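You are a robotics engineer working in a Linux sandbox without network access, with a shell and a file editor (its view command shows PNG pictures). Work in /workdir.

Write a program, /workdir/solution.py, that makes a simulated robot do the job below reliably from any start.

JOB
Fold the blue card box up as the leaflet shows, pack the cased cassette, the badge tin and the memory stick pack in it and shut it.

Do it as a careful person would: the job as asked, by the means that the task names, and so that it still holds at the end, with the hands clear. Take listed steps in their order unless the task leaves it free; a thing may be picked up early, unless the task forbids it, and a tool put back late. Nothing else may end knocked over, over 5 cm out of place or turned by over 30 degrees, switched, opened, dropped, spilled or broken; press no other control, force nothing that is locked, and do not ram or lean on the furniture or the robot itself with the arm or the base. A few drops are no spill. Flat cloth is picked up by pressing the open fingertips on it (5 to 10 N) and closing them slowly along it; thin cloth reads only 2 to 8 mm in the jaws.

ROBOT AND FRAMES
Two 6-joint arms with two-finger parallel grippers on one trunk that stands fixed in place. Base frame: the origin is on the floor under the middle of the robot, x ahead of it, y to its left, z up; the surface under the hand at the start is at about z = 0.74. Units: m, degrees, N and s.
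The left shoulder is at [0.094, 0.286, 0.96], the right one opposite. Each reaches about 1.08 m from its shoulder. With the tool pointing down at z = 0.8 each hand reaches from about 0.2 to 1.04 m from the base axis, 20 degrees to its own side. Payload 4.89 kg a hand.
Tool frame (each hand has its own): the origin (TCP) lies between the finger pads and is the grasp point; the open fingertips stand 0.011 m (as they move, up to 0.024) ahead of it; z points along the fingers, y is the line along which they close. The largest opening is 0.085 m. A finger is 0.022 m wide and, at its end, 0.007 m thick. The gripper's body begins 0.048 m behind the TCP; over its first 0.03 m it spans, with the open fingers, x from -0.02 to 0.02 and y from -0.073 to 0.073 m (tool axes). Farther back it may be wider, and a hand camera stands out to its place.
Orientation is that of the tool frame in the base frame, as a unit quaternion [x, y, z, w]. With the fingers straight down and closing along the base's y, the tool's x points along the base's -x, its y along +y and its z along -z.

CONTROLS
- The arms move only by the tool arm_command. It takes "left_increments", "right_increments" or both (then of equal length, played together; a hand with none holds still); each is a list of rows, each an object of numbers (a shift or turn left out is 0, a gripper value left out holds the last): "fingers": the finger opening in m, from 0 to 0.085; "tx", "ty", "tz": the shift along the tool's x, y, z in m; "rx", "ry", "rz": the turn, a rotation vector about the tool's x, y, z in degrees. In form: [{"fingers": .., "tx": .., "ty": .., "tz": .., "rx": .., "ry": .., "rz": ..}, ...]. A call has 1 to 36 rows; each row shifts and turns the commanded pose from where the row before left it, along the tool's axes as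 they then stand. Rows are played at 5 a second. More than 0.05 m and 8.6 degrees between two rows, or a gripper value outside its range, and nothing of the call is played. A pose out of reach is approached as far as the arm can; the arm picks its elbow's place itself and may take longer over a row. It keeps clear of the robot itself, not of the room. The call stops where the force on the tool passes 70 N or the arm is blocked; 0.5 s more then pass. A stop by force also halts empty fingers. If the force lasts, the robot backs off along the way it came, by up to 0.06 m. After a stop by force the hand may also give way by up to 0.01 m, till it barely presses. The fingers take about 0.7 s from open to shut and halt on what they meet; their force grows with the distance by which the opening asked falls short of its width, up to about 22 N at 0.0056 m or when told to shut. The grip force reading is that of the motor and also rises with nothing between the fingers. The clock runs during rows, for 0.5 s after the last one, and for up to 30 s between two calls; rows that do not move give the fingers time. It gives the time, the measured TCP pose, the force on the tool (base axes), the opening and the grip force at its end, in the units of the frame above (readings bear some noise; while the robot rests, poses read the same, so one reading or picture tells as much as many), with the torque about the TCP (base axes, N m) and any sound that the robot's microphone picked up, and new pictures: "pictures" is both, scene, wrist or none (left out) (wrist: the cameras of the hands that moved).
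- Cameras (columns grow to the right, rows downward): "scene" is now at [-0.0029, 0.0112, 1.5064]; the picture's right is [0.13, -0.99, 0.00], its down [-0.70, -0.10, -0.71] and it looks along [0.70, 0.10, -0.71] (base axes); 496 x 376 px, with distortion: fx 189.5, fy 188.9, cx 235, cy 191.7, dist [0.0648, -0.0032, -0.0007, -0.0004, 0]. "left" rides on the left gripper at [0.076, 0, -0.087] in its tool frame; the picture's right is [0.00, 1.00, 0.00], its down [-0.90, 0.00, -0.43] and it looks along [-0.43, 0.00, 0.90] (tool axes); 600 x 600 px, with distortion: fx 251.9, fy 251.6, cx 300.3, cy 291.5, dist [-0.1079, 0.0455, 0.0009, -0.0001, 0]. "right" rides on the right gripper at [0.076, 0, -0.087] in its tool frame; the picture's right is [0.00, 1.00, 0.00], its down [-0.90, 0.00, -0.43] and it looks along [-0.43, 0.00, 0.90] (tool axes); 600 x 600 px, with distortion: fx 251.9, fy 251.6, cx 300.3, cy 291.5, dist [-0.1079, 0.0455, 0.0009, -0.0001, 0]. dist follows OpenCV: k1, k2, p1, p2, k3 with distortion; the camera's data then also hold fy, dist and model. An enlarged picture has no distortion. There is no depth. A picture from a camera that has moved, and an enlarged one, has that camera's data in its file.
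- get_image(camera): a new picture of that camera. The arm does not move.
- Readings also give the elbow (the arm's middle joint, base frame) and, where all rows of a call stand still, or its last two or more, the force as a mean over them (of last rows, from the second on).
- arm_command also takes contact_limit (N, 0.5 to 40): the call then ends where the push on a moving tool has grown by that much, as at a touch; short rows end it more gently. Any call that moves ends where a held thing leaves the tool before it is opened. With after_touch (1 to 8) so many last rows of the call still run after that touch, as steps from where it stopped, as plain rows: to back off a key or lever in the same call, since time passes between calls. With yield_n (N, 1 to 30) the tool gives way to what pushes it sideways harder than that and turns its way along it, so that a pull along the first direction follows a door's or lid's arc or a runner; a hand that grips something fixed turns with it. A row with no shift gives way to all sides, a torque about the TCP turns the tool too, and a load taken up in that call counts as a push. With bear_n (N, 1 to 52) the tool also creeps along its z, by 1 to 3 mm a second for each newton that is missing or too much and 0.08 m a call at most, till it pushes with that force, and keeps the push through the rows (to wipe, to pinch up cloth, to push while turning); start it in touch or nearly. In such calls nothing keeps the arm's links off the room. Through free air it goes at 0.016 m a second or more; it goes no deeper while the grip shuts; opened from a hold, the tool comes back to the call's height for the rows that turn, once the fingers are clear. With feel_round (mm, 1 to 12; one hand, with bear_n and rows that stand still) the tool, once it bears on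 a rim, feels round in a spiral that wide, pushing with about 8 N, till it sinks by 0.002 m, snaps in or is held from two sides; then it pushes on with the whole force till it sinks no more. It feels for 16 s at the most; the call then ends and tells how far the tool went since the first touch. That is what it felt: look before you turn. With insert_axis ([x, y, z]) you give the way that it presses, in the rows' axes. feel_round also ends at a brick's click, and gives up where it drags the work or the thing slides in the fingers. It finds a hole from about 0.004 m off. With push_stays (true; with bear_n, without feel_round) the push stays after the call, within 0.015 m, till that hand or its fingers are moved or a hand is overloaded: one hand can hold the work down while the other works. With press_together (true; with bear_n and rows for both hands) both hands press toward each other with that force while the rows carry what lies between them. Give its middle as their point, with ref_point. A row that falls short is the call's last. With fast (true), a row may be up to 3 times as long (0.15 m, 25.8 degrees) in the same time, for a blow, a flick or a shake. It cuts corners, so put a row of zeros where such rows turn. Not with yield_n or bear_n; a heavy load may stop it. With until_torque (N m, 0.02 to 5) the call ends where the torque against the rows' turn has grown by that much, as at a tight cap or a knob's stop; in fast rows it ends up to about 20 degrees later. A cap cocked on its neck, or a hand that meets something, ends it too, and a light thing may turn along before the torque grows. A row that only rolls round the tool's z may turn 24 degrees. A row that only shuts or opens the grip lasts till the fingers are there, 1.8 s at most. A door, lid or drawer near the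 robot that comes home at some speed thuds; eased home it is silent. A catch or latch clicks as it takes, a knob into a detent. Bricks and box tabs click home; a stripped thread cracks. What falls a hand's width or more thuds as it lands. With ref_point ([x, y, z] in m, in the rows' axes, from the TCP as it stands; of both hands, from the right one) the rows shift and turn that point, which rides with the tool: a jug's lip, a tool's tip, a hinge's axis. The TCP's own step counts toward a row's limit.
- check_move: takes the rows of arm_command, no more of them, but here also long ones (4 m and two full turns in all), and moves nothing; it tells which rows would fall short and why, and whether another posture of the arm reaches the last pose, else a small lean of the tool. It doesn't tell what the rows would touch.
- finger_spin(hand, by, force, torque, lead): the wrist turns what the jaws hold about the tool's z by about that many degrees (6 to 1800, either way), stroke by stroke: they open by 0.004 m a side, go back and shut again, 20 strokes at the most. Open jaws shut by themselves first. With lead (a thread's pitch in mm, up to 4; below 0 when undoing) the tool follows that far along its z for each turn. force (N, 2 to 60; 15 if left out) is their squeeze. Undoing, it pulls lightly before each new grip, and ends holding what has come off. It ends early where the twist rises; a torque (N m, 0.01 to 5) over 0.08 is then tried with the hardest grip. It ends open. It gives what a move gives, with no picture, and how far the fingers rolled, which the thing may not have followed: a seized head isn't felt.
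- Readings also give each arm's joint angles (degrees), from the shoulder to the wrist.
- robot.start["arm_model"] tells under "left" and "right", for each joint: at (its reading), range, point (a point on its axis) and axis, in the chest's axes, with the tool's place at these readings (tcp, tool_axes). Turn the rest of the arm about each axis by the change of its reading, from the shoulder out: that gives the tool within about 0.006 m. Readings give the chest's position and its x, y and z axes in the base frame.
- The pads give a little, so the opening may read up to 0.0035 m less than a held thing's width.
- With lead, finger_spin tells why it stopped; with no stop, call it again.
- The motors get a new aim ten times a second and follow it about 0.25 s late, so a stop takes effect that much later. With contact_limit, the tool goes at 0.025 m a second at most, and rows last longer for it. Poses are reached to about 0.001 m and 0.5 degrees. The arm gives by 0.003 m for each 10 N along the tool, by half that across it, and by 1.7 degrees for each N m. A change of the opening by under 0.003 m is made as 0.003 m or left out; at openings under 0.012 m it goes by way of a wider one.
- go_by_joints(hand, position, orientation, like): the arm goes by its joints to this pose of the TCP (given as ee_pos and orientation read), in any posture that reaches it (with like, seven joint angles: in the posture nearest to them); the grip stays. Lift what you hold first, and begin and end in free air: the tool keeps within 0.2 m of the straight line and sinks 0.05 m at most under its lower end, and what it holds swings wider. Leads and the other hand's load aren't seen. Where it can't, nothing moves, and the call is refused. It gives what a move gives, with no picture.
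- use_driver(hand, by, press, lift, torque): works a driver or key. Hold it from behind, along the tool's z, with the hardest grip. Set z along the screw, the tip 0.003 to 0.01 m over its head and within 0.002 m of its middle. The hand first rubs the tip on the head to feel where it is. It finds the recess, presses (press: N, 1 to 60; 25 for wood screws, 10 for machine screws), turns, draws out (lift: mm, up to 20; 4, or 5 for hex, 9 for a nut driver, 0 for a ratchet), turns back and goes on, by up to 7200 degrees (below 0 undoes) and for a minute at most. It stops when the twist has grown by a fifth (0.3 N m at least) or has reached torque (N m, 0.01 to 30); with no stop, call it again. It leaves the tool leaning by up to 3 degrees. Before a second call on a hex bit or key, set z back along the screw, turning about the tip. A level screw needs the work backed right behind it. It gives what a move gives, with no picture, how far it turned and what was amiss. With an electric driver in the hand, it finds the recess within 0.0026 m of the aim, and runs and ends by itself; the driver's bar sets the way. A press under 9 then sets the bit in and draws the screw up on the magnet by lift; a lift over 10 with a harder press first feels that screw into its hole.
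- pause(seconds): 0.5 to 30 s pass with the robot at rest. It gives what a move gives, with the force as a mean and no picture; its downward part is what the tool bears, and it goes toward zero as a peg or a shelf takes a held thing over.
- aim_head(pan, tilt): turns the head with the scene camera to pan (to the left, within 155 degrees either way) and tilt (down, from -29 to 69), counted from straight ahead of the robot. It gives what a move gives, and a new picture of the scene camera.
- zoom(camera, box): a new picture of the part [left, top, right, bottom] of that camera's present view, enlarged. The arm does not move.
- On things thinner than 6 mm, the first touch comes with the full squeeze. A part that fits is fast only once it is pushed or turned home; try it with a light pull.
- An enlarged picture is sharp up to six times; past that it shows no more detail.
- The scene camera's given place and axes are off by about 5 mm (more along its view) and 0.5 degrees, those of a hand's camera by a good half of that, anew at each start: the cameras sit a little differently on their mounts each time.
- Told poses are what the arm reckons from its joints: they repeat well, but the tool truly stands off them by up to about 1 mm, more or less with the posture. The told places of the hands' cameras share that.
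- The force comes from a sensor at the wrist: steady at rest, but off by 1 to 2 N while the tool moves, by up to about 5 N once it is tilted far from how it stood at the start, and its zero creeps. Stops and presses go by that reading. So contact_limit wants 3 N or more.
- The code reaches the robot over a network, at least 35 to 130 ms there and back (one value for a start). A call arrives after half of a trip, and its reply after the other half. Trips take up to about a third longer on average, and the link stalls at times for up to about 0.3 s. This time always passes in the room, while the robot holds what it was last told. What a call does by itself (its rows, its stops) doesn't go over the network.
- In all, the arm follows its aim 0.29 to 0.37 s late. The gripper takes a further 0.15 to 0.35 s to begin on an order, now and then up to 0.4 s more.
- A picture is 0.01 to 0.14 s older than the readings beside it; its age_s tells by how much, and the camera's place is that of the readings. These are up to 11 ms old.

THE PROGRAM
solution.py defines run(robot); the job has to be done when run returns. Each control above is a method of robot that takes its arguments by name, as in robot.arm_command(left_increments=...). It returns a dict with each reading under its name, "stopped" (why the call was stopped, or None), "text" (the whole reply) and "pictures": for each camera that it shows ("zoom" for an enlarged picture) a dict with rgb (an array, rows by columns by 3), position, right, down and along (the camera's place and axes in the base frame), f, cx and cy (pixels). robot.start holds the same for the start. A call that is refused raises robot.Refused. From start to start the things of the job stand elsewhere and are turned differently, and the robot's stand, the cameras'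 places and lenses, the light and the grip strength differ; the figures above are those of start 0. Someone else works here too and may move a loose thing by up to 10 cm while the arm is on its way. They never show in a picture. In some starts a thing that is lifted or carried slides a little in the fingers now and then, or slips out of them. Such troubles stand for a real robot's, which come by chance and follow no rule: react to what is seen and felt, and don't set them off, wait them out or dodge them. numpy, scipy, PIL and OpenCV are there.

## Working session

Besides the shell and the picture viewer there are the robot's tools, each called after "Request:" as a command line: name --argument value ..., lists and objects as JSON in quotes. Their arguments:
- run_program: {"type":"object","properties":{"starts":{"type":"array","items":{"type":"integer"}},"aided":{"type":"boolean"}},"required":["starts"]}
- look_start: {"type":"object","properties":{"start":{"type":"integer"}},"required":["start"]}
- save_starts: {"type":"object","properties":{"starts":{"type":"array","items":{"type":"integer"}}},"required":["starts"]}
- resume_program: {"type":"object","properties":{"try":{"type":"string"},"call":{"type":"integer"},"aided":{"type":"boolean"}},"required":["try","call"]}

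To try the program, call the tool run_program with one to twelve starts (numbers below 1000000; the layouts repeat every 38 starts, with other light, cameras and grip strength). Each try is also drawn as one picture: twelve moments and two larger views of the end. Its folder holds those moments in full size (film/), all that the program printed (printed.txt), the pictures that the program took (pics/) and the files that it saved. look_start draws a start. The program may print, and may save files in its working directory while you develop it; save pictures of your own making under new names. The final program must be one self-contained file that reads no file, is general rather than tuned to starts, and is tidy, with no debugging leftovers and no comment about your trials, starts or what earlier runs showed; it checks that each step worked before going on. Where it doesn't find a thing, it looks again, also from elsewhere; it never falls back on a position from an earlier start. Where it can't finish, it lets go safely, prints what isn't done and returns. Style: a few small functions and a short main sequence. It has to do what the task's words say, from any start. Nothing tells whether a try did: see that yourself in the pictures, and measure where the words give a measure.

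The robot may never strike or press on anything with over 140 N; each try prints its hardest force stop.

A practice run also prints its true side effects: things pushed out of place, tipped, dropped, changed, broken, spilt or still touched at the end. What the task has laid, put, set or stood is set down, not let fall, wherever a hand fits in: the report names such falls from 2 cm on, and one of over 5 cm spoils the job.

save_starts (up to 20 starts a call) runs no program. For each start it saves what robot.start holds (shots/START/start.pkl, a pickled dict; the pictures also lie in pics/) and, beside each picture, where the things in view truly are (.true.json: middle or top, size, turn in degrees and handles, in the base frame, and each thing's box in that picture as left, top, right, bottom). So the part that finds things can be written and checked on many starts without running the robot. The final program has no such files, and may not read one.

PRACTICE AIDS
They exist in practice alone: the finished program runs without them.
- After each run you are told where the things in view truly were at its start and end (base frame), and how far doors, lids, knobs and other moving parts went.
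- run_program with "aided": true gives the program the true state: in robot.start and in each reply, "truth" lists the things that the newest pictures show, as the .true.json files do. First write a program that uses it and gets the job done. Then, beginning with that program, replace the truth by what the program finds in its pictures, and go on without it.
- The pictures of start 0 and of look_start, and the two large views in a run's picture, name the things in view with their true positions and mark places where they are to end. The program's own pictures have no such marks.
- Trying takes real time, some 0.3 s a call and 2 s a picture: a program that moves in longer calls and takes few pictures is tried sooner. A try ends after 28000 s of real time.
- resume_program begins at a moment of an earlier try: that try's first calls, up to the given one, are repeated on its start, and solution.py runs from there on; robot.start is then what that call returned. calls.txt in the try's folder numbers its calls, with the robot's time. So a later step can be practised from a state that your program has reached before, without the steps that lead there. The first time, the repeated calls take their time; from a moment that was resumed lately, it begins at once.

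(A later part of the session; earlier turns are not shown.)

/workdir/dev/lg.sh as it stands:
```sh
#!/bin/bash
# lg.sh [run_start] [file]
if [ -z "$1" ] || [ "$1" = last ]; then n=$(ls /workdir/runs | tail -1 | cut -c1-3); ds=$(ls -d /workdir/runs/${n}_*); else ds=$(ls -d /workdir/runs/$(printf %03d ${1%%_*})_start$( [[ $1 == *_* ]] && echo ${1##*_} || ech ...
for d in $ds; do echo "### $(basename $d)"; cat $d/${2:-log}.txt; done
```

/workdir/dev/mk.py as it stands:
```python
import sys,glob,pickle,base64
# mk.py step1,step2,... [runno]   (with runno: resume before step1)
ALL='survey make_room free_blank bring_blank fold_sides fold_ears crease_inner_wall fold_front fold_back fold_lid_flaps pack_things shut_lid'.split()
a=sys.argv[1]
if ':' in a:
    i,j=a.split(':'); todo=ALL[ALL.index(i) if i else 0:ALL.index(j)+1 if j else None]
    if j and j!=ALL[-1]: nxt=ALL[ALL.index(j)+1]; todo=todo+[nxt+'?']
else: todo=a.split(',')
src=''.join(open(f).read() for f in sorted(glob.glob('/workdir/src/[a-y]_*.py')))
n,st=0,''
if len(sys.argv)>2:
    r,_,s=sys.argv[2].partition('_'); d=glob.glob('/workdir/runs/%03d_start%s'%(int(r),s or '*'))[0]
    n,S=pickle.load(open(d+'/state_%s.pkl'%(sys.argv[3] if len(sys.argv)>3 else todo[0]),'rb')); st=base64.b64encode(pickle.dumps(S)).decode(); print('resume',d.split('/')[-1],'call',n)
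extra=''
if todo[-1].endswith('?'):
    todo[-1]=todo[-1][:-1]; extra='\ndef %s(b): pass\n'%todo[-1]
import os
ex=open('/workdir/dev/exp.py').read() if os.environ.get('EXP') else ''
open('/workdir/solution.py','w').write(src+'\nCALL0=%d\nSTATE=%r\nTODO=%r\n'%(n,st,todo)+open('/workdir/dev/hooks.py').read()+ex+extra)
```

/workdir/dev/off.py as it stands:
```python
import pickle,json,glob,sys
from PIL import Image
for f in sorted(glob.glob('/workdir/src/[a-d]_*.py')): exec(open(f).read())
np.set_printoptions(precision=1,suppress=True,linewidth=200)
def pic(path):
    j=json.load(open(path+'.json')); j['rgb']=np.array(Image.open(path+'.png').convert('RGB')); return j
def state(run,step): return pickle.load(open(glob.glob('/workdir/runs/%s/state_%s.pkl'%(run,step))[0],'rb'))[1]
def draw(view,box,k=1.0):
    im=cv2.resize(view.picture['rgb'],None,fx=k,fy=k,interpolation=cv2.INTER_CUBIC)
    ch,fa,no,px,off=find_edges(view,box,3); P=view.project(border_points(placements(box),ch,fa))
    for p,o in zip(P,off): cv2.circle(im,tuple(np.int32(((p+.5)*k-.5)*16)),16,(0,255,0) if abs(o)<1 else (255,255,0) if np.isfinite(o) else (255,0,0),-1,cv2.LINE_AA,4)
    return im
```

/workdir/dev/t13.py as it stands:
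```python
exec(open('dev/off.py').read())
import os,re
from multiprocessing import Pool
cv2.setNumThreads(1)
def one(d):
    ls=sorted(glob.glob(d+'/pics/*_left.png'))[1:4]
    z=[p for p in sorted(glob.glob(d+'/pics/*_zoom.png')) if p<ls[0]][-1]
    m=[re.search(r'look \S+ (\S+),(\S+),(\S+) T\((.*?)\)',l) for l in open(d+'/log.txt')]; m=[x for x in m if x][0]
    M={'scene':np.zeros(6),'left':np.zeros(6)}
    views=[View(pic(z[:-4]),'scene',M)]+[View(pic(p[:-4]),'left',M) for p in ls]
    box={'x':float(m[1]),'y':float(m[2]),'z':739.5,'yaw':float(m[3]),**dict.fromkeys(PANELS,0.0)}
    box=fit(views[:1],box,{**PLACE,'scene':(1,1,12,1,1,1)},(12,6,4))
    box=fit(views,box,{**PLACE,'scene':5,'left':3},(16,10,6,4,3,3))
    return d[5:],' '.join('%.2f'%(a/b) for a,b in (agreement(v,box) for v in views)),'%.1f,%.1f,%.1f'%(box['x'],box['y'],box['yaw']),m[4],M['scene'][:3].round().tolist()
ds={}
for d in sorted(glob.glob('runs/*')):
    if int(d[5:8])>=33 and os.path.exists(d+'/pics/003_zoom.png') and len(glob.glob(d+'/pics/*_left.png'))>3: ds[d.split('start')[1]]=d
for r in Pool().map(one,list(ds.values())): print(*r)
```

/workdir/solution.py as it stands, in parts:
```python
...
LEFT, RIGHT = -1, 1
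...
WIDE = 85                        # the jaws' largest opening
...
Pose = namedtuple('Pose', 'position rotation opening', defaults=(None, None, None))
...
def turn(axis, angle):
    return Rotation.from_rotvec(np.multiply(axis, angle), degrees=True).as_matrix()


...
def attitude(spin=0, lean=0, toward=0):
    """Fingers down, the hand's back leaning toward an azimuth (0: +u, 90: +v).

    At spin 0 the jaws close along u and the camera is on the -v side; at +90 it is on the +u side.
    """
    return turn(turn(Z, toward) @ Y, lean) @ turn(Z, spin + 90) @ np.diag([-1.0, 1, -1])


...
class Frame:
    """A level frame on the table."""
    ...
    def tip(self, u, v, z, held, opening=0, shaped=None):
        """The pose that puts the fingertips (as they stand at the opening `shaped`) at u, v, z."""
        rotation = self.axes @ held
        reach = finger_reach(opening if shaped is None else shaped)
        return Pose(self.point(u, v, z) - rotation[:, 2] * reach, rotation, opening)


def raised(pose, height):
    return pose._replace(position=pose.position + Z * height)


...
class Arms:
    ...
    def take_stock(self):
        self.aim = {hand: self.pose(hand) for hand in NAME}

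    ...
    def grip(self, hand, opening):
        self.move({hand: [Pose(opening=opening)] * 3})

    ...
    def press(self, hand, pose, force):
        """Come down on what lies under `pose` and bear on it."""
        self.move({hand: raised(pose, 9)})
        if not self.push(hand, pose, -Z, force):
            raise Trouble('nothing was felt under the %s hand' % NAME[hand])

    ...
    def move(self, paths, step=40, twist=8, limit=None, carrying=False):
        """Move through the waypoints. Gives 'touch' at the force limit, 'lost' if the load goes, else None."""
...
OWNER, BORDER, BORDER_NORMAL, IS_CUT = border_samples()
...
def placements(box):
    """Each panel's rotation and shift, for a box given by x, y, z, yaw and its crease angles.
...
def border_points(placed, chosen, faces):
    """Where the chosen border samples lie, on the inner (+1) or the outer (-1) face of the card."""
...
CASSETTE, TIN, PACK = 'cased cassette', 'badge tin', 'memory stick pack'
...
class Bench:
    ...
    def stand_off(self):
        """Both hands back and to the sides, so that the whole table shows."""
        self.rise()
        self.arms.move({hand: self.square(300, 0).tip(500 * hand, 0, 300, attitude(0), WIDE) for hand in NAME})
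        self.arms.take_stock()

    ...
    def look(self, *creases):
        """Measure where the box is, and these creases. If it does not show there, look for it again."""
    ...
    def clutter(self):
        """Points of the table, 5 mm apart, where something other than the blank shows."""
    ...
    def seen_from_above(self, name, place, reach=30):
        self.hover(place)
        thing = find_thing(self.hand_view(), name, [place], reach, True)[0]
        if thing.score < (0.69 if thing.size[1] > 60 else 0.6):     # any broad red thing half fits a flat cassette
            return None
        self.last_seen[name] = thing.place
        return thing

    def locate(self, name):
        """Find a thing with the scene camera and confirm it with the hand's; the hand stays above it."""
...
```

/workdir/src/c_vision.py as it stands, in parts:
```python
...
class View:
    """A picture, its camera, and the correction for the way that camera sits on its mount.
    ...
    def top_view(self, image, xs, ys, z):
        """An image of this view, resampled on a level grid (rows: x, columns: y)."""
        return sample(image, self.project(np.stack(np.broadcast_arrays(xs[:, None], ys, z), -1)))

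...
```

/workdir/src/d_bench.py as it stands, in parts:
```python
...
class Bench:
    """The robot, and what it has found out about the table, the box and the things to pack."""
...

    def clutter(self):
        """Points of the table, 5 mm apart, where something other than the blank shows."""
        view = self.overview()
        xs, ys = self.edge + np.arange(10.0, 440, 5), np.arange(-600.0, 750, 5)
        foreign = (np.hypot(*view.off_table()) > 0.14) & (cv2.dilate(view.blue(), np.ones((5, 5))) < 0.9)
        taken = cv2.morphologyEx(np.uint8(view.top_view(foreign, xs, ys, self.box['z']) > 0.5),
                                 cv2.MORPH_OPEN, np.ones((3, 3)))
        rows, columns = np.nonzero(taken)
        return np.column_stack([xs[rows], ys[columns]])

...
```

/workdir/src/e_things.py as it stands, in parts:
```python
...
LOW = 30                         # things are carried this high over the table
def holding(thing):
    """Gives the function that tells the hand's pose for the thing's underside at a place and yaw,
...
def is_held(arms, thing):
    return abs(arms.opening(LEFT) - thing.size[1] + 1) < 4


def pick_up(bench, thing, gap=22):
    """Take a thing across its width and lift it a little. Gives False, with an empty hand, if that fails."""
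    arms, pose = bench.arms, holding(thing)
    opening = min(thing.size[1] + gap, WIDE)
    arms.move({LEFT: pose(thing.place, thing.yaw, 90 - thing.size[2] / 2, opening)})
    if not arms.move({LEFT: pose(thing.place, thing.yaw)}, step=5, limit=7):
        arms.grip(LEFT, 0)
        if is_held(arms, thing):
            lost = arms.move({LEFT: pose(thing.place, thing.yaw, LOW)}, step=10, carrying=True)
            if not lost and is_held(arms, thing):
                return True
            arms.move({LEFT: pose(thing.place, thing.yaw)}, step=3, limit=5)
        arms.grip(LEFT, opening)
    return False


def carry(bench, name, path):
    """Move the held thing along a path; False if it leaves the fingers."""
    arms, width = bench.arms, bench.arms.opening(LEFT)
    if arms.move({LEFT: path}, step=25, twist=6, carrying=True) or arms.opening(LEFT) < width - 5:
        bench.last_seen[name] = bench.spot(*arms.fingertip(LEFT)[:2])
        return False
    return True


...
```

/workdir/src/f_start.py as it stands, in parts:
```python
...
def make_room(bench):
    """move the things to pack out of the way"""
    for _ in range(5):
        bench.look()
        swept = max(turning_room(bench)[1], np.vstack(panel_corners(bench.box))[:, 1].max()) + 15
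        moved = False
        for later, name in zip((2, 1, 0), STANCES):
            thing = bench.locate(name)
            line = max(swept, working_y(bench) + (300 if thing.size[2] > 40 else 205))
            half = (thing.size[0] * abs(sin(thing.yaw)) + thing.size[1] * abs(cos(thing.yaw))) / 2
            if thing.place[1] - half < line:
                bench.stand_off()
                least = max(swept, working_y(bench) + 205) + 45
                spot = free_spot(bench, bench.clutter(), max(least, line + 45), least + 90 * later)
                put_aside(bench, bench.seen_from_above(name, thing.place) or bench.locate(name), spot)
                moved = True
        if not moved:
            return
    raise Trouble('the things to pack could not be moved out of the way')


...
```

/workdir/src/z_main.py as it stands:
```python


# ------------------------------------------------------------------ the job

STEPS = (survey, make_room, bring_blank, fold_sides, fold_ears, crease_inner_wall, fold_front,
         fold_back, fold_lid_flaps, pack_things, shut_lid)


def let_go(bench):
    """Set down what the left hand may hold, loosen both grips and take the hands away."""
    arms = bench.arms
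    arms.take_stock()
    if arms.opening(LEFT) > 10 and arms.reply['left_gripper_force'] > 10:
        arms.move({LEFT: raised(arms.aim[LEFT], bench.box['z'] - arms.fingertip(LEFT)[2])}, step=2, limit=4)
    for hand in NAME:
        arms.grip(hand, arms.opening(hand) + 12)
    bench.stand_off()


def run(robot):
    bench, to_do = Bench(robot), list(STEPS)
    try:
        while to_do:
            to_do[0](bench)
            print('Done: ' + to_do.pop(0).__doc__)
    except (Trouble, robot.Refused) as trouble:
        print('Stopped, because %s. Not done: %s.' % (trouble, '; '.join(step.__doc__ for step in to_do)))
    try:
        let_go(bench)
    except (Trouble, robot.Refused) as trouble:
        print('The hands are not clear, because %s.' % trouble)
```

```bash
cd /workdir; sed -i "s/if int(d\[5:8\])>=33 and/if int(d[5:8])>=33 and os.path.exists(d+'\/log.txt') and/" dev/t13.py; python3 dev/t13.py
python3 - <<'E'
p='src/e_things.py'; s=open(p).read()
old=s[s.index("def pick_up"):s.index("def carry")]
new='''def draw_out(bench, thing):
    """Draw a thing that the fingers cannot get round into the open, with the fingertips on its top."""
    bench.stand_off()
    points = np.vstack([bench.clutter(), border_points(placements(bench.box), slice(None), 0 * IS_CUT)[:, :2]])
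    offsets = (points - thing.place[:2] - [thing.size[2] / 2, 0]) @ turn(Z, thing.yaw)[:2, :2]
    others = points[(np.abs(offsets) > np.array(thing.size[:2]) / 2 + 12).any(1)]
    spots = [thing.place + 45 * turn(Z, angle) @ X for angle in range(0, 360, 15)]
    spot = max(spots, key=lambda spot: min(np.linalg.norm(others - spot[:2], axis=1).min(), spot[0] - bench.edge))
    top = Frame(thing.place, thing.yaw).tip(0, 0, thing.size[2], attitude(-90), 8)
    bench.arms.move({LEFT: raised(top, 100)})
    bench.arms.press(LEFT, top, 10)
    bench.arms.move({LEFT: Pose(bench.arms.aim[LEFT].position + spot - thing.place)}, step=10, limit=12)


def pick_up(bench, thing):
    """Take a thing across its width and lift it a little. Gives False, with an empty hand, if that fails."""
    arms, pose = bench.arms, holding(thing)
    opening = min(thing.size[1] + 18, WIDE)
    arms.move({LEFT: pose(thing.place, thing.yaw, 90 - thing.size[2] / 2, opening)})
    if arms.move({LEFT: pose(thing.place, thing.yaw)}, step=5, limit=7):
        again = bench.seen_from_above(thing.name, thing.place)
        if again and np.linalg.norm(again.place - thing.place) < 6:
            draw_out(bench, again)
        return False
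    arms.grip(LEFT, 0)
    if is_held(arms, thing):
        lost = arms.move({LEFT: pose(thing.place, thing.yaw, LOW)}, step=10, carrying=True)
        if not lost and is_held(arms, thing):
            return True
        arms.move({LEFT: pose(thing.place, thing.yaw)}, step=3, limit=5)
    arms.grip(LEFT, opening)
    return False


'''
s=s.replace(old,new); open(p,'w').write(s)
p='src/f_start.py'; s=open(p).read()
s=s.replace('''    for _ in range(5):
        bench.look()
        swept''','''    for _ in range(8):
        bench.look()
        swept''')
open(p,'w').write(s)
E
cat > dev/exp.py <<'E'
def exp(bench):
    bench.arms.take_stock()
    t=bench.locate(PACK); draw_out(bench,t); bench.seen_from_above(PACK,t.place,60)
    t=bench.locate(TIN); draw_out(bench,t); bench.seen_from_above(TIN,t.place,60)
    make_room(bench)
E
EXP=1 python3 dev/mk.py exp 48_41 make_room; sed -i 's/^CALL0=.*/CALL0=59/' solution.py
```

```text
036_start13 0.71 0.66 0.68 0.80 710.8,-218.1,-191.5 710,-218,168,0 [5.0, -1.0, -7.0]
042_start1 0.94 0.73 0.79 0.75 651.4,-135.4,-256.7 652,-135,103,0 [-6.0, -7.0, 3.0]
042_start10 0.75 0.69 0.65 0.75 643.8,-154.3,-171.1 644,-154,-171,0 [7.0, -2.0, -1.0]
042_start8 0.78 0.73 0.68 0.79 695.9,11.0,-172.2 696,12,-172,0 [3.0, -0.0, -2.0]
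045_start0 0.91 0.79 0.80 0.79 757.1,-56.2,-121.1 756,-55,-121,0 [2.0, -5.0, -7.0]
045_start11 0.94 0.72 0.79 0.73 606.8,-146.7,-258.9 607,-146,101,0 [2.0, -0.0, -5.0]
045_start12 0.81 0.78 0.76 0.80 718.8,-168.1,-226.1 719,-168,134,0 [-0.0, -6.0, -8.0]
045_start4 0.91 0.79 0.80 0.79 624.9,-89.1,-114.6 625,-88,-114,0 [2.0, -0.0, -5.0]
048_start7 0.92 0.74 0.77 0.68 644.3,-38.2,-99.9 645,-38,-100,0 [0.0, -1.0, -10.0]
048_start2 0.91 0.76 0.64 0.71 693.7,-80.0,-110.5 694,-80,-110,0 [0.0, -6.0, -12.0]
048_start41 0.73 0.71 0.69 0.84 731.3,-173.4,-199.2 732,-173,161,0 [3.0, -3.0, -15.0]
048_start43 0.88 0.73 0.73 0.68 646.0,-252.7,-119.9 647,-253,-120,0 [1.0, -5.0, -1.0]
048_start44 0.92 0.72 0.78 0.72 566.2,-95.9,-94.2 566,-97,-94,0 [-1.0, -1.0, -9.0]
048_start47 0.72 0.64 0.67 0.83 645.1,-172.2,-198.4 646,-172,162,0 [-1.0, -0.0, -0.0]
048_start52 0.78 0.69 0.66 0.78 666.5,20.7,-168.3 667,21,-168,0 [6.0, -7.0, -0.0]
048_start54 0.92 0.76 0.72 0.74 614.5,-127.4,-108.5 614,-128,-108,0 [2.0, -2.0, -17.0]
resume 048_start41 call 23
```

Request:
resume_program --try "048_start41" --call 59 --aided true

```text
start 41: the program ran to its end; ended at 259 s after 71 calls; force stops 0; side effects: none; picture: runs/049_start41/film.png
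truly, at the start (base frame, m): blue card box middle [0.732, -0.173, 0.742], turned 161.0 degrees; cased cassette middle [0.784, 0.055, 0.775], turned 34.0 degrees; blue card box inside top [0.732, -0.175, 0.743], turned 161.0 degrees; badge tin middle [0.651, 0.184, 0.749], turned -104.0 degrees; memory stick pack middle [0.663, 0.079, 0.748], turned -23.0 degrees; blue card box back wall middle [0.699, -0.267, 0.742], turned to 0.4 degrees (shut 90.0, open 0.0); blue card box lid middle [0.668, -0.356, 0.743], turned to 0.4 degrees (shut 90.0, open 0.0); blue card box left back ear middle [0.811, -0.306, 0.742], turned to -0.0 degrees (shut 90.0, open 0.0); tape echo mix knob middle [0.7, 0.256, 0.778], turned to 135.0 degrees (shut 0.0, open 270.0); blue card box left lid wing middle [0.77, -0.395, 0.743], turned to 0.0 degrees (shut 90.0, open 0.0); tape echo repeat knob middle [0.7, 0.298, 0.778], turned to 135.0 degrees (shut 0.0, open 270.0); blue card box left side middle [0.845, -0.213, 0.742], turned to -0.0 degrees (shut 90.0, open 0.0); blue card box right back ear middle [0.587, -0.227, 0.742], turned to 0.0 degrees (shut 90.0, open 0.0); blue card box lid flap middle [0.638, -0.44, 0.744], turned to -0.0 degrees (shut 90.0, open 0.0); blue card box right lid wing middle [0.564, -0.322, 0.743], turned to -0.0 degrees (shut 90.0, open 0.0); tape echo time knob middle [0.7, 0.34, 0.778], turned to 135.0 degrees (shut 0.0, open 270.0)
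truly, at the end (base frame, m): blue card box middle [0.732, -0.173, 0.742], turned 161.0 degrees; cased cassette middle [0.588, 0.38, 0.775], turned 0.0 degrees; blue card box inside top [0.732, -0.175, 0.743], turned 161.0 degrees; badge tin middle [0.662, 0.227, 0.749], turned -104.0 degrees; memory stick pack middle [0.589, 0.268, 0.748], turned -1.0 degrees; tape echo mix knob middle [0.7, 0.256, 0.778], turned to 135.0 degrees (shut 0.0, open 270.0); tape echo repeat knob middle [0.7, 0.298, 0.778], turned to 135.0 degrees (shut 0.0, open 270.0); tape echo time knob middle [0.7, 0.34, 0.778], turned to 135.0 degrees (shut 0.0, open 270.0); cover nut middle [0.754, 0.34, 0.855], turned -90.0 degrees; head cover middle [0.754, 0.34, 0.827], turned -90.0 degrees; tape echo middle [0.789, 0.34, 0.8], turned -90.0 degrees; cracked pinch roller middle [0.69, 0.53, 0.747], turned -90.0 degrees; blue card box right front ear middle [0.654, -0.038, 0.742], turned to 0.0 degrees (shut 90.0, open 0.0); scrap tray middle [0.81, 0.555, 0.753], turned -90.0 degrees; blue card box inner wall middle [0.782, -0.031, 0.742], turned to 0.0 degrees (shut 90.0, open 0.0); blue card box wall top middle [0.774, -0.055, 0.742], turned to 0.0 degrees (shut 90.0, open 0.0)
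truly, parts that move: blue card box back wall turns from 90 (shut) to 0 (open) degrees: 0.4 at the start, 0.4 to 0.4 on the way, 0.4 at the end; blue card box lid turns from 90 (shut) to 0 (open) degrees: 0.4 at the start, 0.4 to 0.4 on the way, 0.4 at the end; blue card box left back ear turns from 90 (shut) to 0 (open) degrees: -0 at the start, -0 to -0 on the way, 0 at the end; tape echo mix knob turns from 0 (shut) to 270 (open) degrees: 135 at the start, 135 to 135 on the way, 135 at the end; blue card box left lid wing turns from 90 (shut) to 0 (open) degrees: 0 at the start, 0 to 0 on the way, 0 at the end; tape echo repeat knob turns from 0 (shut) to 270 (open) degrees: 135 at the start, 135 to 135 on the way, 135 at the end; blue card box left side turns from 90 (shut) to 0 (open) degrees: -0 at the start, -0 to -0 on the way, 0 at the end; blue card box right back ear turns from 90 (shut) to 0 (open) degrees: 0 at the start, 0 to 0 on the way, 0 at the end
```

```bash
cd /workdir; dev/lg.sh last full | grep -v "held thing left" | head -32 | cut -c1-130
```

```text
### 049_start41
59 == exp t=0
60 stand_off:601 L[628,-495,298]F[-0,0,-0]w85 R[300,451,299]F[-1,-0,0]w85 
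62 hover:687 L[183,-257,140]F[0,-0,-0]w85 R[299,451,299]F[-0,-0,0]w85 
63 above memor 0.85 (78, 34, 17) [642.8 129. ] -31 T (array([644., 128., 748.]), -31.0, 0) 
64 stand_off:601 L[628,-495,300]F[-0,-0,-1]w85 R[300,450,301]F[0,-0,-0]w85 
66 draw_out:756 L[185,-256,115]F[-0,-0,-0]w8 R[300,450,301]F[-0,-0,-0]w85 
67 press:145 L[184,-256,25]F[-0,-1,0]w8 R[300,450,301]F[-0,-1,-0]w85 
68 push:140 L[184,-257,17]F[3,-0,9]w8 R[300,450,301]F[-0,-0,-0]w85 
69 push:140 L[184,-256,17]F[3,-0,9]w8 R[300,450,301]F[-0,-0,-0]w85 
70 push:140 L[184,-257,17]F[4,-0,12]w8 R[300,450,301]F[-0,-0,-0]w85 
71 draw_out:758 L[183,-253,17]F[0,1,1]w8 R[300,450,301]F[-0,-0,-0]w85 touch
72 lift:153 L[183,-253,124]F[-0,-0,-1]w8 R[300,450,301]F[-0,-0,-0]w85 
73 hover:687 L[183,-257,144]F[0,-1,-1]w85 R[300,450,301]F[-0,-0,-0]w85 
74 above memor 0.88 (78, 34, 17) [643.5 126. ] -31 T (array([644., 126., 748.]), -30.0, 0) 
75 stand_off:601 L[629,-493,304]F[-0,0,-1]w85 R[300,450,300]F[-0,0,-0]w85 
77 hover:687 L[193,-314,137]F[0,-0,-0]w85 R[300,450,300]F[0,0,-0]w85 
78 above badge 0.93 (51, 51, 18) [650.2 183.8] 0 T (array([651., 184., 749.]), -104.0, 0) 
79 stand_off:601 L[629,-496,301]F[-0,0,-1]w85 R[300,450,300]F[-0,-0,0]w85 
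81 draw_out:756 L[193,-311,118]F[0,-0,-0]w9 R[300,450,300]F[-0,-0,0]w85 
82 press:145 L[192,-312,28]F[0,-0,-0]w9 R[300,450,300]F[-0,-0,0]w85 
83 push:140 L[192,-311,18]F[2,0,7]w9 R[300,450,300]F[-0,-0,0]w85 
84 push:140 L[192,-311,18]F[2,0,8]w9 R[300,450,300]F[-0,-0,0]w85 
85 push:140 L[192,-311,18]F[3,0,10]w9 R[300,450,300]F[-0,-0,0]w85 
86 draw_out:758 L[195,-357,18]F[2,0,10]w8 R[300,450,300]F[-0,-0,-0]w85 
87 lift:153 L[196,-357,120]F[1,-0,-0]w8 R[300,450,300]F[-0,-0,0]w85 
88 hover:687 L[193,-312,141]F[0,-1,-1]w85 R[300,450,300]F[-0,-0,-0]w85 
89 above badge 0.72 (51, 51, 18) [661.5 226.5] 0 T (array([662., 227., 749.]), -104.0, 0) 
90 step_aside:608 L[105,-306,170]F[0,-0,-0]w0 R[-144,418,170]F[0,0,0]w0 
91 look 0.73 731.4,-173.3,-199.2 T(732,-173,161,0)
92 stand_off:601 L[630,-491,296]F[-0,-0,-1]w85 R[301,450,298]F[0,-0,-0]w85 
94 hover:687 L[316,-478,139]F[0,-0,-0]w85 R[301,450,298]F[-0,-0,-0]w85 
```

```bash
cd /workdir; python3 - <<'E'
p='src/e_things.py'; s=open(p).read()
s=s.replace('''    spots = [thing.place + 45 * turn(Z, angle) @ X for angle in range(0, 360, 15)]
    spot = max(spots, key=lambda spot: min(np.linalg.norm(others - spot[:2], axis=1).min(), spot[0] - bench.edge))
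''','''    spots = [thing.place + 40 * turn(Z, angle) @ X for angle in range(0, 360, 15)]
    spot = min((spot for spot in spots if spot[0] > min(bench.edge + 60, thing.place[0])),
               key=lambda spot: np.exp(-((others - spot[:2]) ** 2).sum(1) / 60 ** 2).sum())
''').replace("step=10, limit=12)","step=10, limit=20)")
open(p,'w').write(s)
E
cat > dev/exp.py <<'E'
def exp(bench):
    bench.arms.take_stock()
    t=bench.locate(PACK); pick_up(bench,t); bench.seen_from_above(PACK,t.place,60)
    t=bench.locate(TIN); draw_out(bench,t); bench.seen_from_above(TIN,t.place,60)
E
EXP=1 python3 dev/mk.py exp 48_41 make_room; sed -i 's/^CALL0=.*/CALL0=59/' solution.py
```

```text
resume 048_start41 call 23
```

Request:
resume_program --try "048_start41" --call 59 --aided true

```text
start 41: the program ran to its end; ended at 183 s after 31 calls; force stops 0; side effects: none; picture: runs/050_start41/film.png
truly, at the start (base frame, m): blue card box middle [0.732, -0.173, 0.742], turned 161.0 degrees; cased cassette middle [0.784, 0.055, 0.775], turned 34.0 degrees; blue card box inside top [0.732, -0.175, 0.743], turned 161.0 degrees; badge tin middle [0.651, 0.184, 0.749], turned -104.0 degrees; memory stick pack middle [0.663, 0.079, 0.748], turned -23.0 degrees; blue card box back wall middle [0.699, -0.267, 0.742], turned to 0.4 degrees (shut 90.0, open 0.0); blue card box lid middle [0.668, -0.356, 0.743], turned to 0.4 degrees (shut 90.0, open 0.0); blue card box left back ear middle [0.811, -0.306, 0.742], turned to -0.0 degrees (shut 90.0, open 0.0); tape echo mix knob middle [0.7, 0.256, 0.778], turned to 135.0 degrees (shut 0.0, open 270.0); blue card box left lid wing middle [0.77, -0.395, 0.743], turned to 0.0 degrees (shut 90.0, open 0.0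); tape echo repeat knob middle [0.7, 0.298, 0.778], turned to 135.0 degrees (shut 0.0, open 270.0); blue card box left side middle [0.845, -0.213, 0.742], turned to -0.0 degrees (shut 90.0, open 0.0); blue card box right back ear middle [0.587, -0.227, 0.742], turned to 0.0 degrees (shut 90.0, open 0.0); blue card box lid flap middle [0.638, -0.44, 0.744], turned to -0.0 degrees (shut 90.0, open 0.0); blue card box right lid wing middle [0.564, -0.322, 0.743], turned to -0.0 degrees (shut 90.0, open 0.0); tape echo time knob middle [0.7, 0.34, 0.778], turned to 135.0 degrees (shut 0.0, open 270.0)
truly, at the end (base frame, m): blue card box middle [0.732, -0.173, 0.742], turned 161.0 degrees; cased cassette middle [0.588, 0.38, 0.775], turned 0.0 degrees; blue card box inside top [0.732, -0.175, 0.743], turned 161.0 degrees; badge tin middle [0.661, 0.221, 0.749], turned -104.0 degrees; memory stick pack middle [0.638, 0.113, 0.748], turned -30.0 degrees; tape echo mix knob middle [0.7, 0.256, 0.778], turned to 135.0 degrees (shut 0.0, open 270.0); tape echo repeat knob middle [0.7, 0.298, 0.778], turned to 135.0 degrees (shut 0.0, open 270.0); cover nut middle [0.754, 0.34, 0.855], turned -90.0 degrees; head cover middle [0.754, 0.34, 0.827], turned -90.0 degrees; tape echo time knob middle [0.7, 0.34, 0.778], turned to 135.0 degrees (shut 0.0, open 270.0); tape echo middle [0.789, 0.34, 0.8], turned -90.0 degrees; blue card box right front ear middle [0.654, -0.038, 0.742], turned to 0.0 degrees (shut 90.0, open 0.0); blue card box inner wall middle [0.782, -0.031, 0.742], turned to 0.0 degrees (shut 90.0, open 0.0); blue card box wall top middle [0.774, -0.055, 0.742], turned to 0.0 degrees (shut 90.0, open 0.0); blue card box front wall middle [0.765, -0.08, 0.742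], turned to 0.0 degrees (shut 90.0, open 0.0); blue card box right side middle [0.62, -0.134, 0.742], turned to 0.0 degrees (shut 90.0, open 0.0)
truly, parts that move: blue card box back wall turns from 90 (shut) to 0 (open) degrees: 0.4 at the start, 0.4 to 0.4 on the way, 0.4 at the end; blue card box lid turns from 90 (shut) to 0 (open) degrees: 0.4 at the start, 0.4 to 0.4 on the way, 0.4 at the end; blue card box left back ear turns from 90 (shut) to 0 (open) degrees: -0 at the start, -0 to -0 on the way, -0 at the end; tape echo mix knob turns from 0 (shut) to 270 (open) degrees: 135 at the start, 135 to 135 on the way, 135 at the end; blue card box left lid wing turns from 90 (shut) to 0 (open) degrees: 0 at the start, 0 to 0 on the way, 0 at the end; tape echo repeat knob turns from 0 (shut) to 270 (open) degrees: 135 at the start, 135 to 135 on the way, 135 at the end; blue card box left side turns from 90 (shut) to 0 (open) degrees: -0 at the start, -0 to -0 on the way, -0 at the end; blue card box right back ear turns from 90 (shut) to 0 (open) degrees: 0 at the start, 0 to 0 on the way, 0 at the end
```

```bash
cd /workdir; dev/lg.sh last | grep -v "held thing left" | head -32 | cut -c1-130
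```

```text
### 050_start41
59 == exp t=0
63 above memor 0.86 (78, 34, 17) [642.8 129. ] -31 T (array([644., 128., 748.]), -31.0, 0) 
68 above memor 0.85 (78, 34, 17) [642.8 129. ] -31 T (array([644., 128., 748.]), -31.0, 0) 
74 pick False w9.6
77 above memor 0.88 (78, 34, 17) [637.5 113.2] -29 T (array([638., 113., 748.]), -30.0, 0) 
81 above badge 0.93 (51, 51, 18) [650.2 183.8] 0 T (array([651., 184., 749.]), -104.0, 0) 
90 above badge 0.81 (51, 51, 18) [660.  220.5] 0 T (array([661., 221., 749.]), -104.0, 0) 
90 done t=183
```

```bash
cd /workdir; cat > dev/t14.py <<'E'
exec(open('dev/off.py').read())
S=state('048_start41','make_room')
p=sorted(glob.glob('runs/050_start41/pics/*_zoom.png'))[-1]
v=View(pic(p[:-4]),'scene',S['mounts'])
b=Bench.__new__(Bench); b.__dict__.update(S); b.overview=lambda:v
C=b.clutter(); xs,ys=np.arange(500.,960),np.arange(-600.,750)
im=np.uint8(v.top_view(v.rgb,xs,ys,740)).copy()
for x,y in C: cv2.circle(im,(int(y+600),int(x-500)),1,(255,0,255),-1)
Image.fromarray(im[::-1,::-1]).save('pics/m.png')
E
python3 dev/t14.py
```

```text
(no output)
```

View /workdir/pics/m.png

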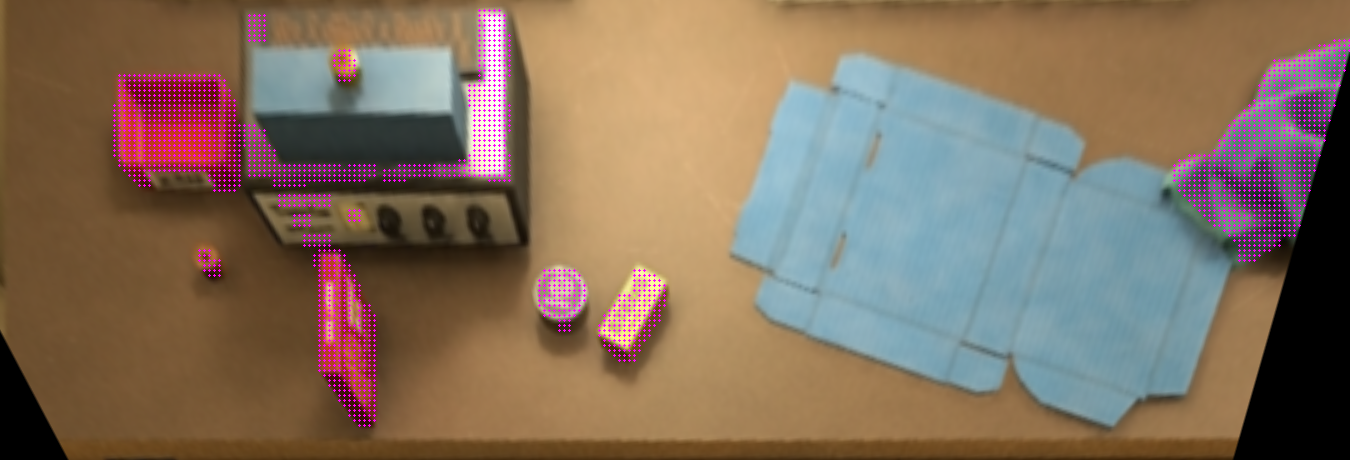

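```bash
cd /workdir; python3 - <<'E'
p='src/d_bench.py'; s=open(p).read()
s=s.replace('''    def clutter(self):
        """Points of the table, 5 mm apart, where something other than the blank shows."""''','''    def clutter(self, dark=0):
        """Points of the table, 5 mm apart, where something other than the blank shows, or where it is this dark."""''')
s=s.replace('''        taken = cv2.morphologyEx(np.uint8(view.top_view(foreign, xs, ys, self.box['z']) > 0.5),
                                 cv2.MORPH_OPEN, np.ones((3, 3)))
        rows, columns = np.nonzero(taken)
''','''        foreign, light = (view.top_view(image, xs, ys, self.box['z']) for image in (foreign, view.rgb[..., 0]))
        taken = np.uint8((foreign > 0.5) | (light < dark * np.median(light)))
        rows, columns = np.nonzero(cv2.morphologyEx(taken, cv2.MORPH_OPEN, np.ones((3, 3))))
''')
open(p,'w').write(s)
p='src/e_things.py'; s=open(p).read()
s=s.replace("np.vstack([bench.clutter(), border","np.vstack([bench.clutter(0.45), border"); open(p,'w').write(s)
E
cat dev/exp_shirt.py; dev/lg.sh 41 | cut -c1-170 | head -30; dev/lg.sh 48_47 | sed -n '/bring_blank/,$p' | head -24 | cut -c1-100; ls runs/048_start47/*.pkl runs/042_start10/state*
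```

```text
def shirt(b):
    b.close_up([b.spot(550,-750),b.spot(900,-250)],10); t=G['spy'].T.get('teal t-shirt'); x=G['spy'].T.get('blue card box')
    log('shirt',t and (np.array(t['centre'])*1000,np.array(t['own_corners']+[t['neck']])[:,:2].ravel()*1000),x and (x['centre'],x['yaw']))
def free_blank(bench):
    arms=bench.arms
    bench.look(); bench.stand_off()
    points = np.array([bench.spot(x, y) for x, y in bench.clutter()])
    covered = points[np.any([within(name, bench.frame.local(points)) for name in PANELS], 0)]
    tip=covered[covered[:,1]>covered[:,1].max()-25].mean(0); log(len(covered),tip)
    corner = Frame(tip, -90)
    held=attitude(90,10,0)
    pinch = corner.tip(8, 0, CARD + 1, held, 70, 0)
    hold=Frame(bench.frame.point(0,70),-90).tip(0,0,CARD+FINGER*sin(20),attitude(-90,20,180),WIDE)
    arms.move({RIGHT: [raised(pinch, 120), raised(pinch, 45)],LEFT:raised(hold,60)})
    arms.press(LEFT,hold,35)
    arms.move({RIGHT: raised(pinch,-3)}, step=5)
    arms.grip(RIGHT, 0); log(state('pinched')); shirt(bench)
    for u in range(20,161,20):
        r=arms.move({RIGHT: corner.tip(u, 0, min(6+u/3,30), held)}, step=3)
        log(state('pull%d'%u))
        if np.linalg.norm(arms.force(RIGHT))>40: break
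        if u%40==0: shirt(bench)
    arms.lift(LEFT,800)
    drag(bench,Y*150,0); log(state('dragged')); shirt(bench)
    arms.move({RIGHT: [corner.tip(0,0,30,held),corner.tip(0,0,12,held)]},step=8); arms.grip(RIGHT,WIDE); bench.rise(); shirt(bench)
### 041_start13
90 == free_blank t=0
92 look 0.71 710.9,-218.1,-191.5 T(710,-218,168,0)
94 264 [ 722.4 -442.2  739.7]
102 pinched L[0,67,6]F[3,-2,34]w86 R[-56,223,8]F[4,1,17]w6
103 shirt (array([ 726., -557.,  766.]), array([ 670., -580.,  696., -534.,  734., -591.,  719., -414.,  764., -520.])) ([0.71, -0.218, 0.741], 168.0)
104 pull20 L[-0,67,6]F[5,-2,35]w86 R[-58,234,13]F[1,-1,0]w6
105 pull40 L[-0,68,6]F[4,-2,34]w86 R[-63,253,19]F[1,-3,-0]w6
106 shirt (array([ 725., -568.,  768.]), array([ 669., -583.,  697., -536.,  734., -591.,  726., -443.,  764., -521.])) ([0.71, -0.218, 0.741], 168.0)
107 pull60 L[-0,68,6]F[3,-2,34]w86 R[-67,271,26]F[2,-8,-1]w5
108 pull80 L[-1,71,7]F[-2,9,33]w86 R[-68,284,28]F[5,-22,-3]w5
109 shirt (array([ 722., -579.,  769.]), array([ 666., -589.,  697., -541.,  734., -592.,  722., -474.,  757., -522.])) ([0.712, -0.222, 0.741], 167.0)
110 pull100 L[-1,73,7]F[-3,15,31]w87 R[-73,302,28]F[6,-25,-3]w4
111 pull120 L[-1,73,6]F[-3,12,30]w87 R[-79,331,30]F[1,-2,0]w4
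112 shirt (array([ 723., -597.,  766.]), array([ 665., -600.,  696., -551.,  734., -595.,  731., -498.,  756., -528.])) ([0.715, -0.239, 0.741], 166.0)
113 pull140 L[-2,72,6]F[-3,11,31]w87 R[-83,351,30]F[0,-2,0]w4
114 pull160 L[-2,72,6]F[-2,10,31]w87 R[-87,370,29]F[1,-4,0]w4
115 shirt (array([ 723., -608.,  765.]), array([ 669., -604.,  697., -553.,  735., -596.,  732., -496.,  758., -529.])) ([0.715, -0.238, 0.741], 166.0)
116   STOP stopped in row 4 (left hand): the held thing left the tool; the commanded pose is now the 
120 dragged L[10,-55,3]F[-2,6,10]w40 R[-116,521,31]F[-1,-1,0]w4
121 shirt (array([ 733., -648.,  765.]), array([ 677., -637.,  691., -622.,  751., -641.,  751., -565.,  769., -594.])) ([0.724, -0.314, 0.741], 168.0)
126 shirt (array([ 710., -607.,  764.]), array([ 651., -615.,  666., -598.,  740., -651.,  734., -564.,  750., -598.])) ([0.787, -0.319, 0.742], 150.0)
126 done t=251
111 == bring_blank t=223
113 look 0.72 645.1,-172.2,-198.4 T(646,-172,162,0)
121 look 0.74 646.0,-87.3,-196.6 T(646,-87,163,0)
125   STOP stopped in row 3 (left hand): the held thing left the tool; the commanded pose is now the
127   STOP stopped in row 3 (right hand): the held thing left the tool; the commanded pose is now th
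132 look 0.68 631.4,-59.6,-181.9 T(631,-60,178,0)
136   STOP stopped in row 3 (left hand): the held thing left the tool; the commanded pose is now the
138   STOP stopped in row 3 (right hand): the held thing left the tool; the commanded pose is now th
143 look 0.66 619.0,-48.7,-165.7 T(618,-49,-166,0)
147   STOP stopped in row 3 (left hand): the held thing left the tool; the commanded pose is now the
149   STOP stopped in row 3 (right hand): the held thing left the tool; the commanded pose is now th
154 look 0.65 609.1,-54.6,-152.3 T(609,-55,-152,0)
158   STOP stopped in row 3 (left hand): the held thing left the tool; the commanded pose is now the
160   STOP stopped in row 3 (right hand): the held thing left the tool; the commanded pose is now th
165 look 0.63 594.8,-51.6,-137.8 T(594,-52,-138,0)
170   STOP stopped in row 3 (right hand): the held thing left the tool; the commanded pose is now th
175 look 0.66 587.8,-62.4,-125.4 T(587,-63,-125,0)
179   STOP stopped in row 3 (left hand): the held thing left the tool; the commanded pose is now the
185 look 0.68 575.1,-71.0,-112.2 T(575,-71,-112,0)
189   STOP stopped in row 3 (left hand): the held thing left the tool; the commanded pose is now the
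191   STOP stopped in row 3 (right hand): the held thing left the tool; the commanded pose is now th
196 look 0.67 602.3,-75.9,-108.8 T(602,-76,-109,0)
200   STOP stopped in row 3 (left hand): the held thing left the tool; the commanded pose is now the
205 look 0.67 590.4,-91.4,-107.5 T(590,-92,-107,0)
runs/042_start10/state_bring_blank.pkl
runs/042_start10/state_fold_ears.pkl
runs/042_start10/state_fold_sides.pkl
runs/042_start10/state_make_room.pkl
runs/042_start10/state_stop.pkl
runs/048_start47/state_bring_blank.pkl
runs/048_start47/state_make_room.pkl
```

```bash
cd /workdir; ls; ls src dev; wc -l src/*.py; cat dev/final.sh dev/all.sh
```

```text
__pycache__
dev
pics
runs
shots
solution.py
src
start0
summ.py
dev:
all.sh
ds.py
e1.py
e10.py
e11.py
e12.py
e13.py
e14.py
e15.py
e16.py
e17.py
e18.py
e19.py
e2.py
e3.py
e4.py
e5.py
e6.py
e7.py
e8.py
e9.py
exp.py
exp_shirt.py
f1.py
f2.py
f3.py
f4.py
f5.py
final.sh
hooks.py
ik.py
lay.py
lg.sh
lg2.sh
lib0.py
mk.py
mk.sh
mont.py
off.py
t1.py
t10.py
t11.py
t12.py
t13.py
t14.py
t2.py
t3.py
t4.py
t5.py
t6.py
t7.py
t8.py
t9.py
vis0.py
x1.py
x2.py

src:
a_core.py
b_model.py
c_vision.py
d_bench.py
e_things.py
f_start.py
g_fold.py
h_front.py
i_lid.py
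j_pack.py
z_main.py
  217 src/a_core.py
   96 src/b_model.py
  231 src/c_vision.py
  177 src/d_bench.py
   92 src/e_things.py
  122 src/f_start.py
  131 src/g_fold.py
  125 src/h_front.py
  146 src/i_lid.py
   51 src/j_pack.py
   31 src/z_main.py
 1419 total
#!/bin/bash
cd /workdir; cat src/[a-z]_*.py > solution.py; python3 -m py_compile solution.py && wc -l solution.py; python3 -m pyflakes solution.py 2>/dev/null
#!/bin/bash
cd /workdir; python3 dev/mk.py $(sed -n '/^STEPS/,/)/p' src/z_main.py | tr -d '\n ' | sed 's/STEPS=(//; s/)//')
```

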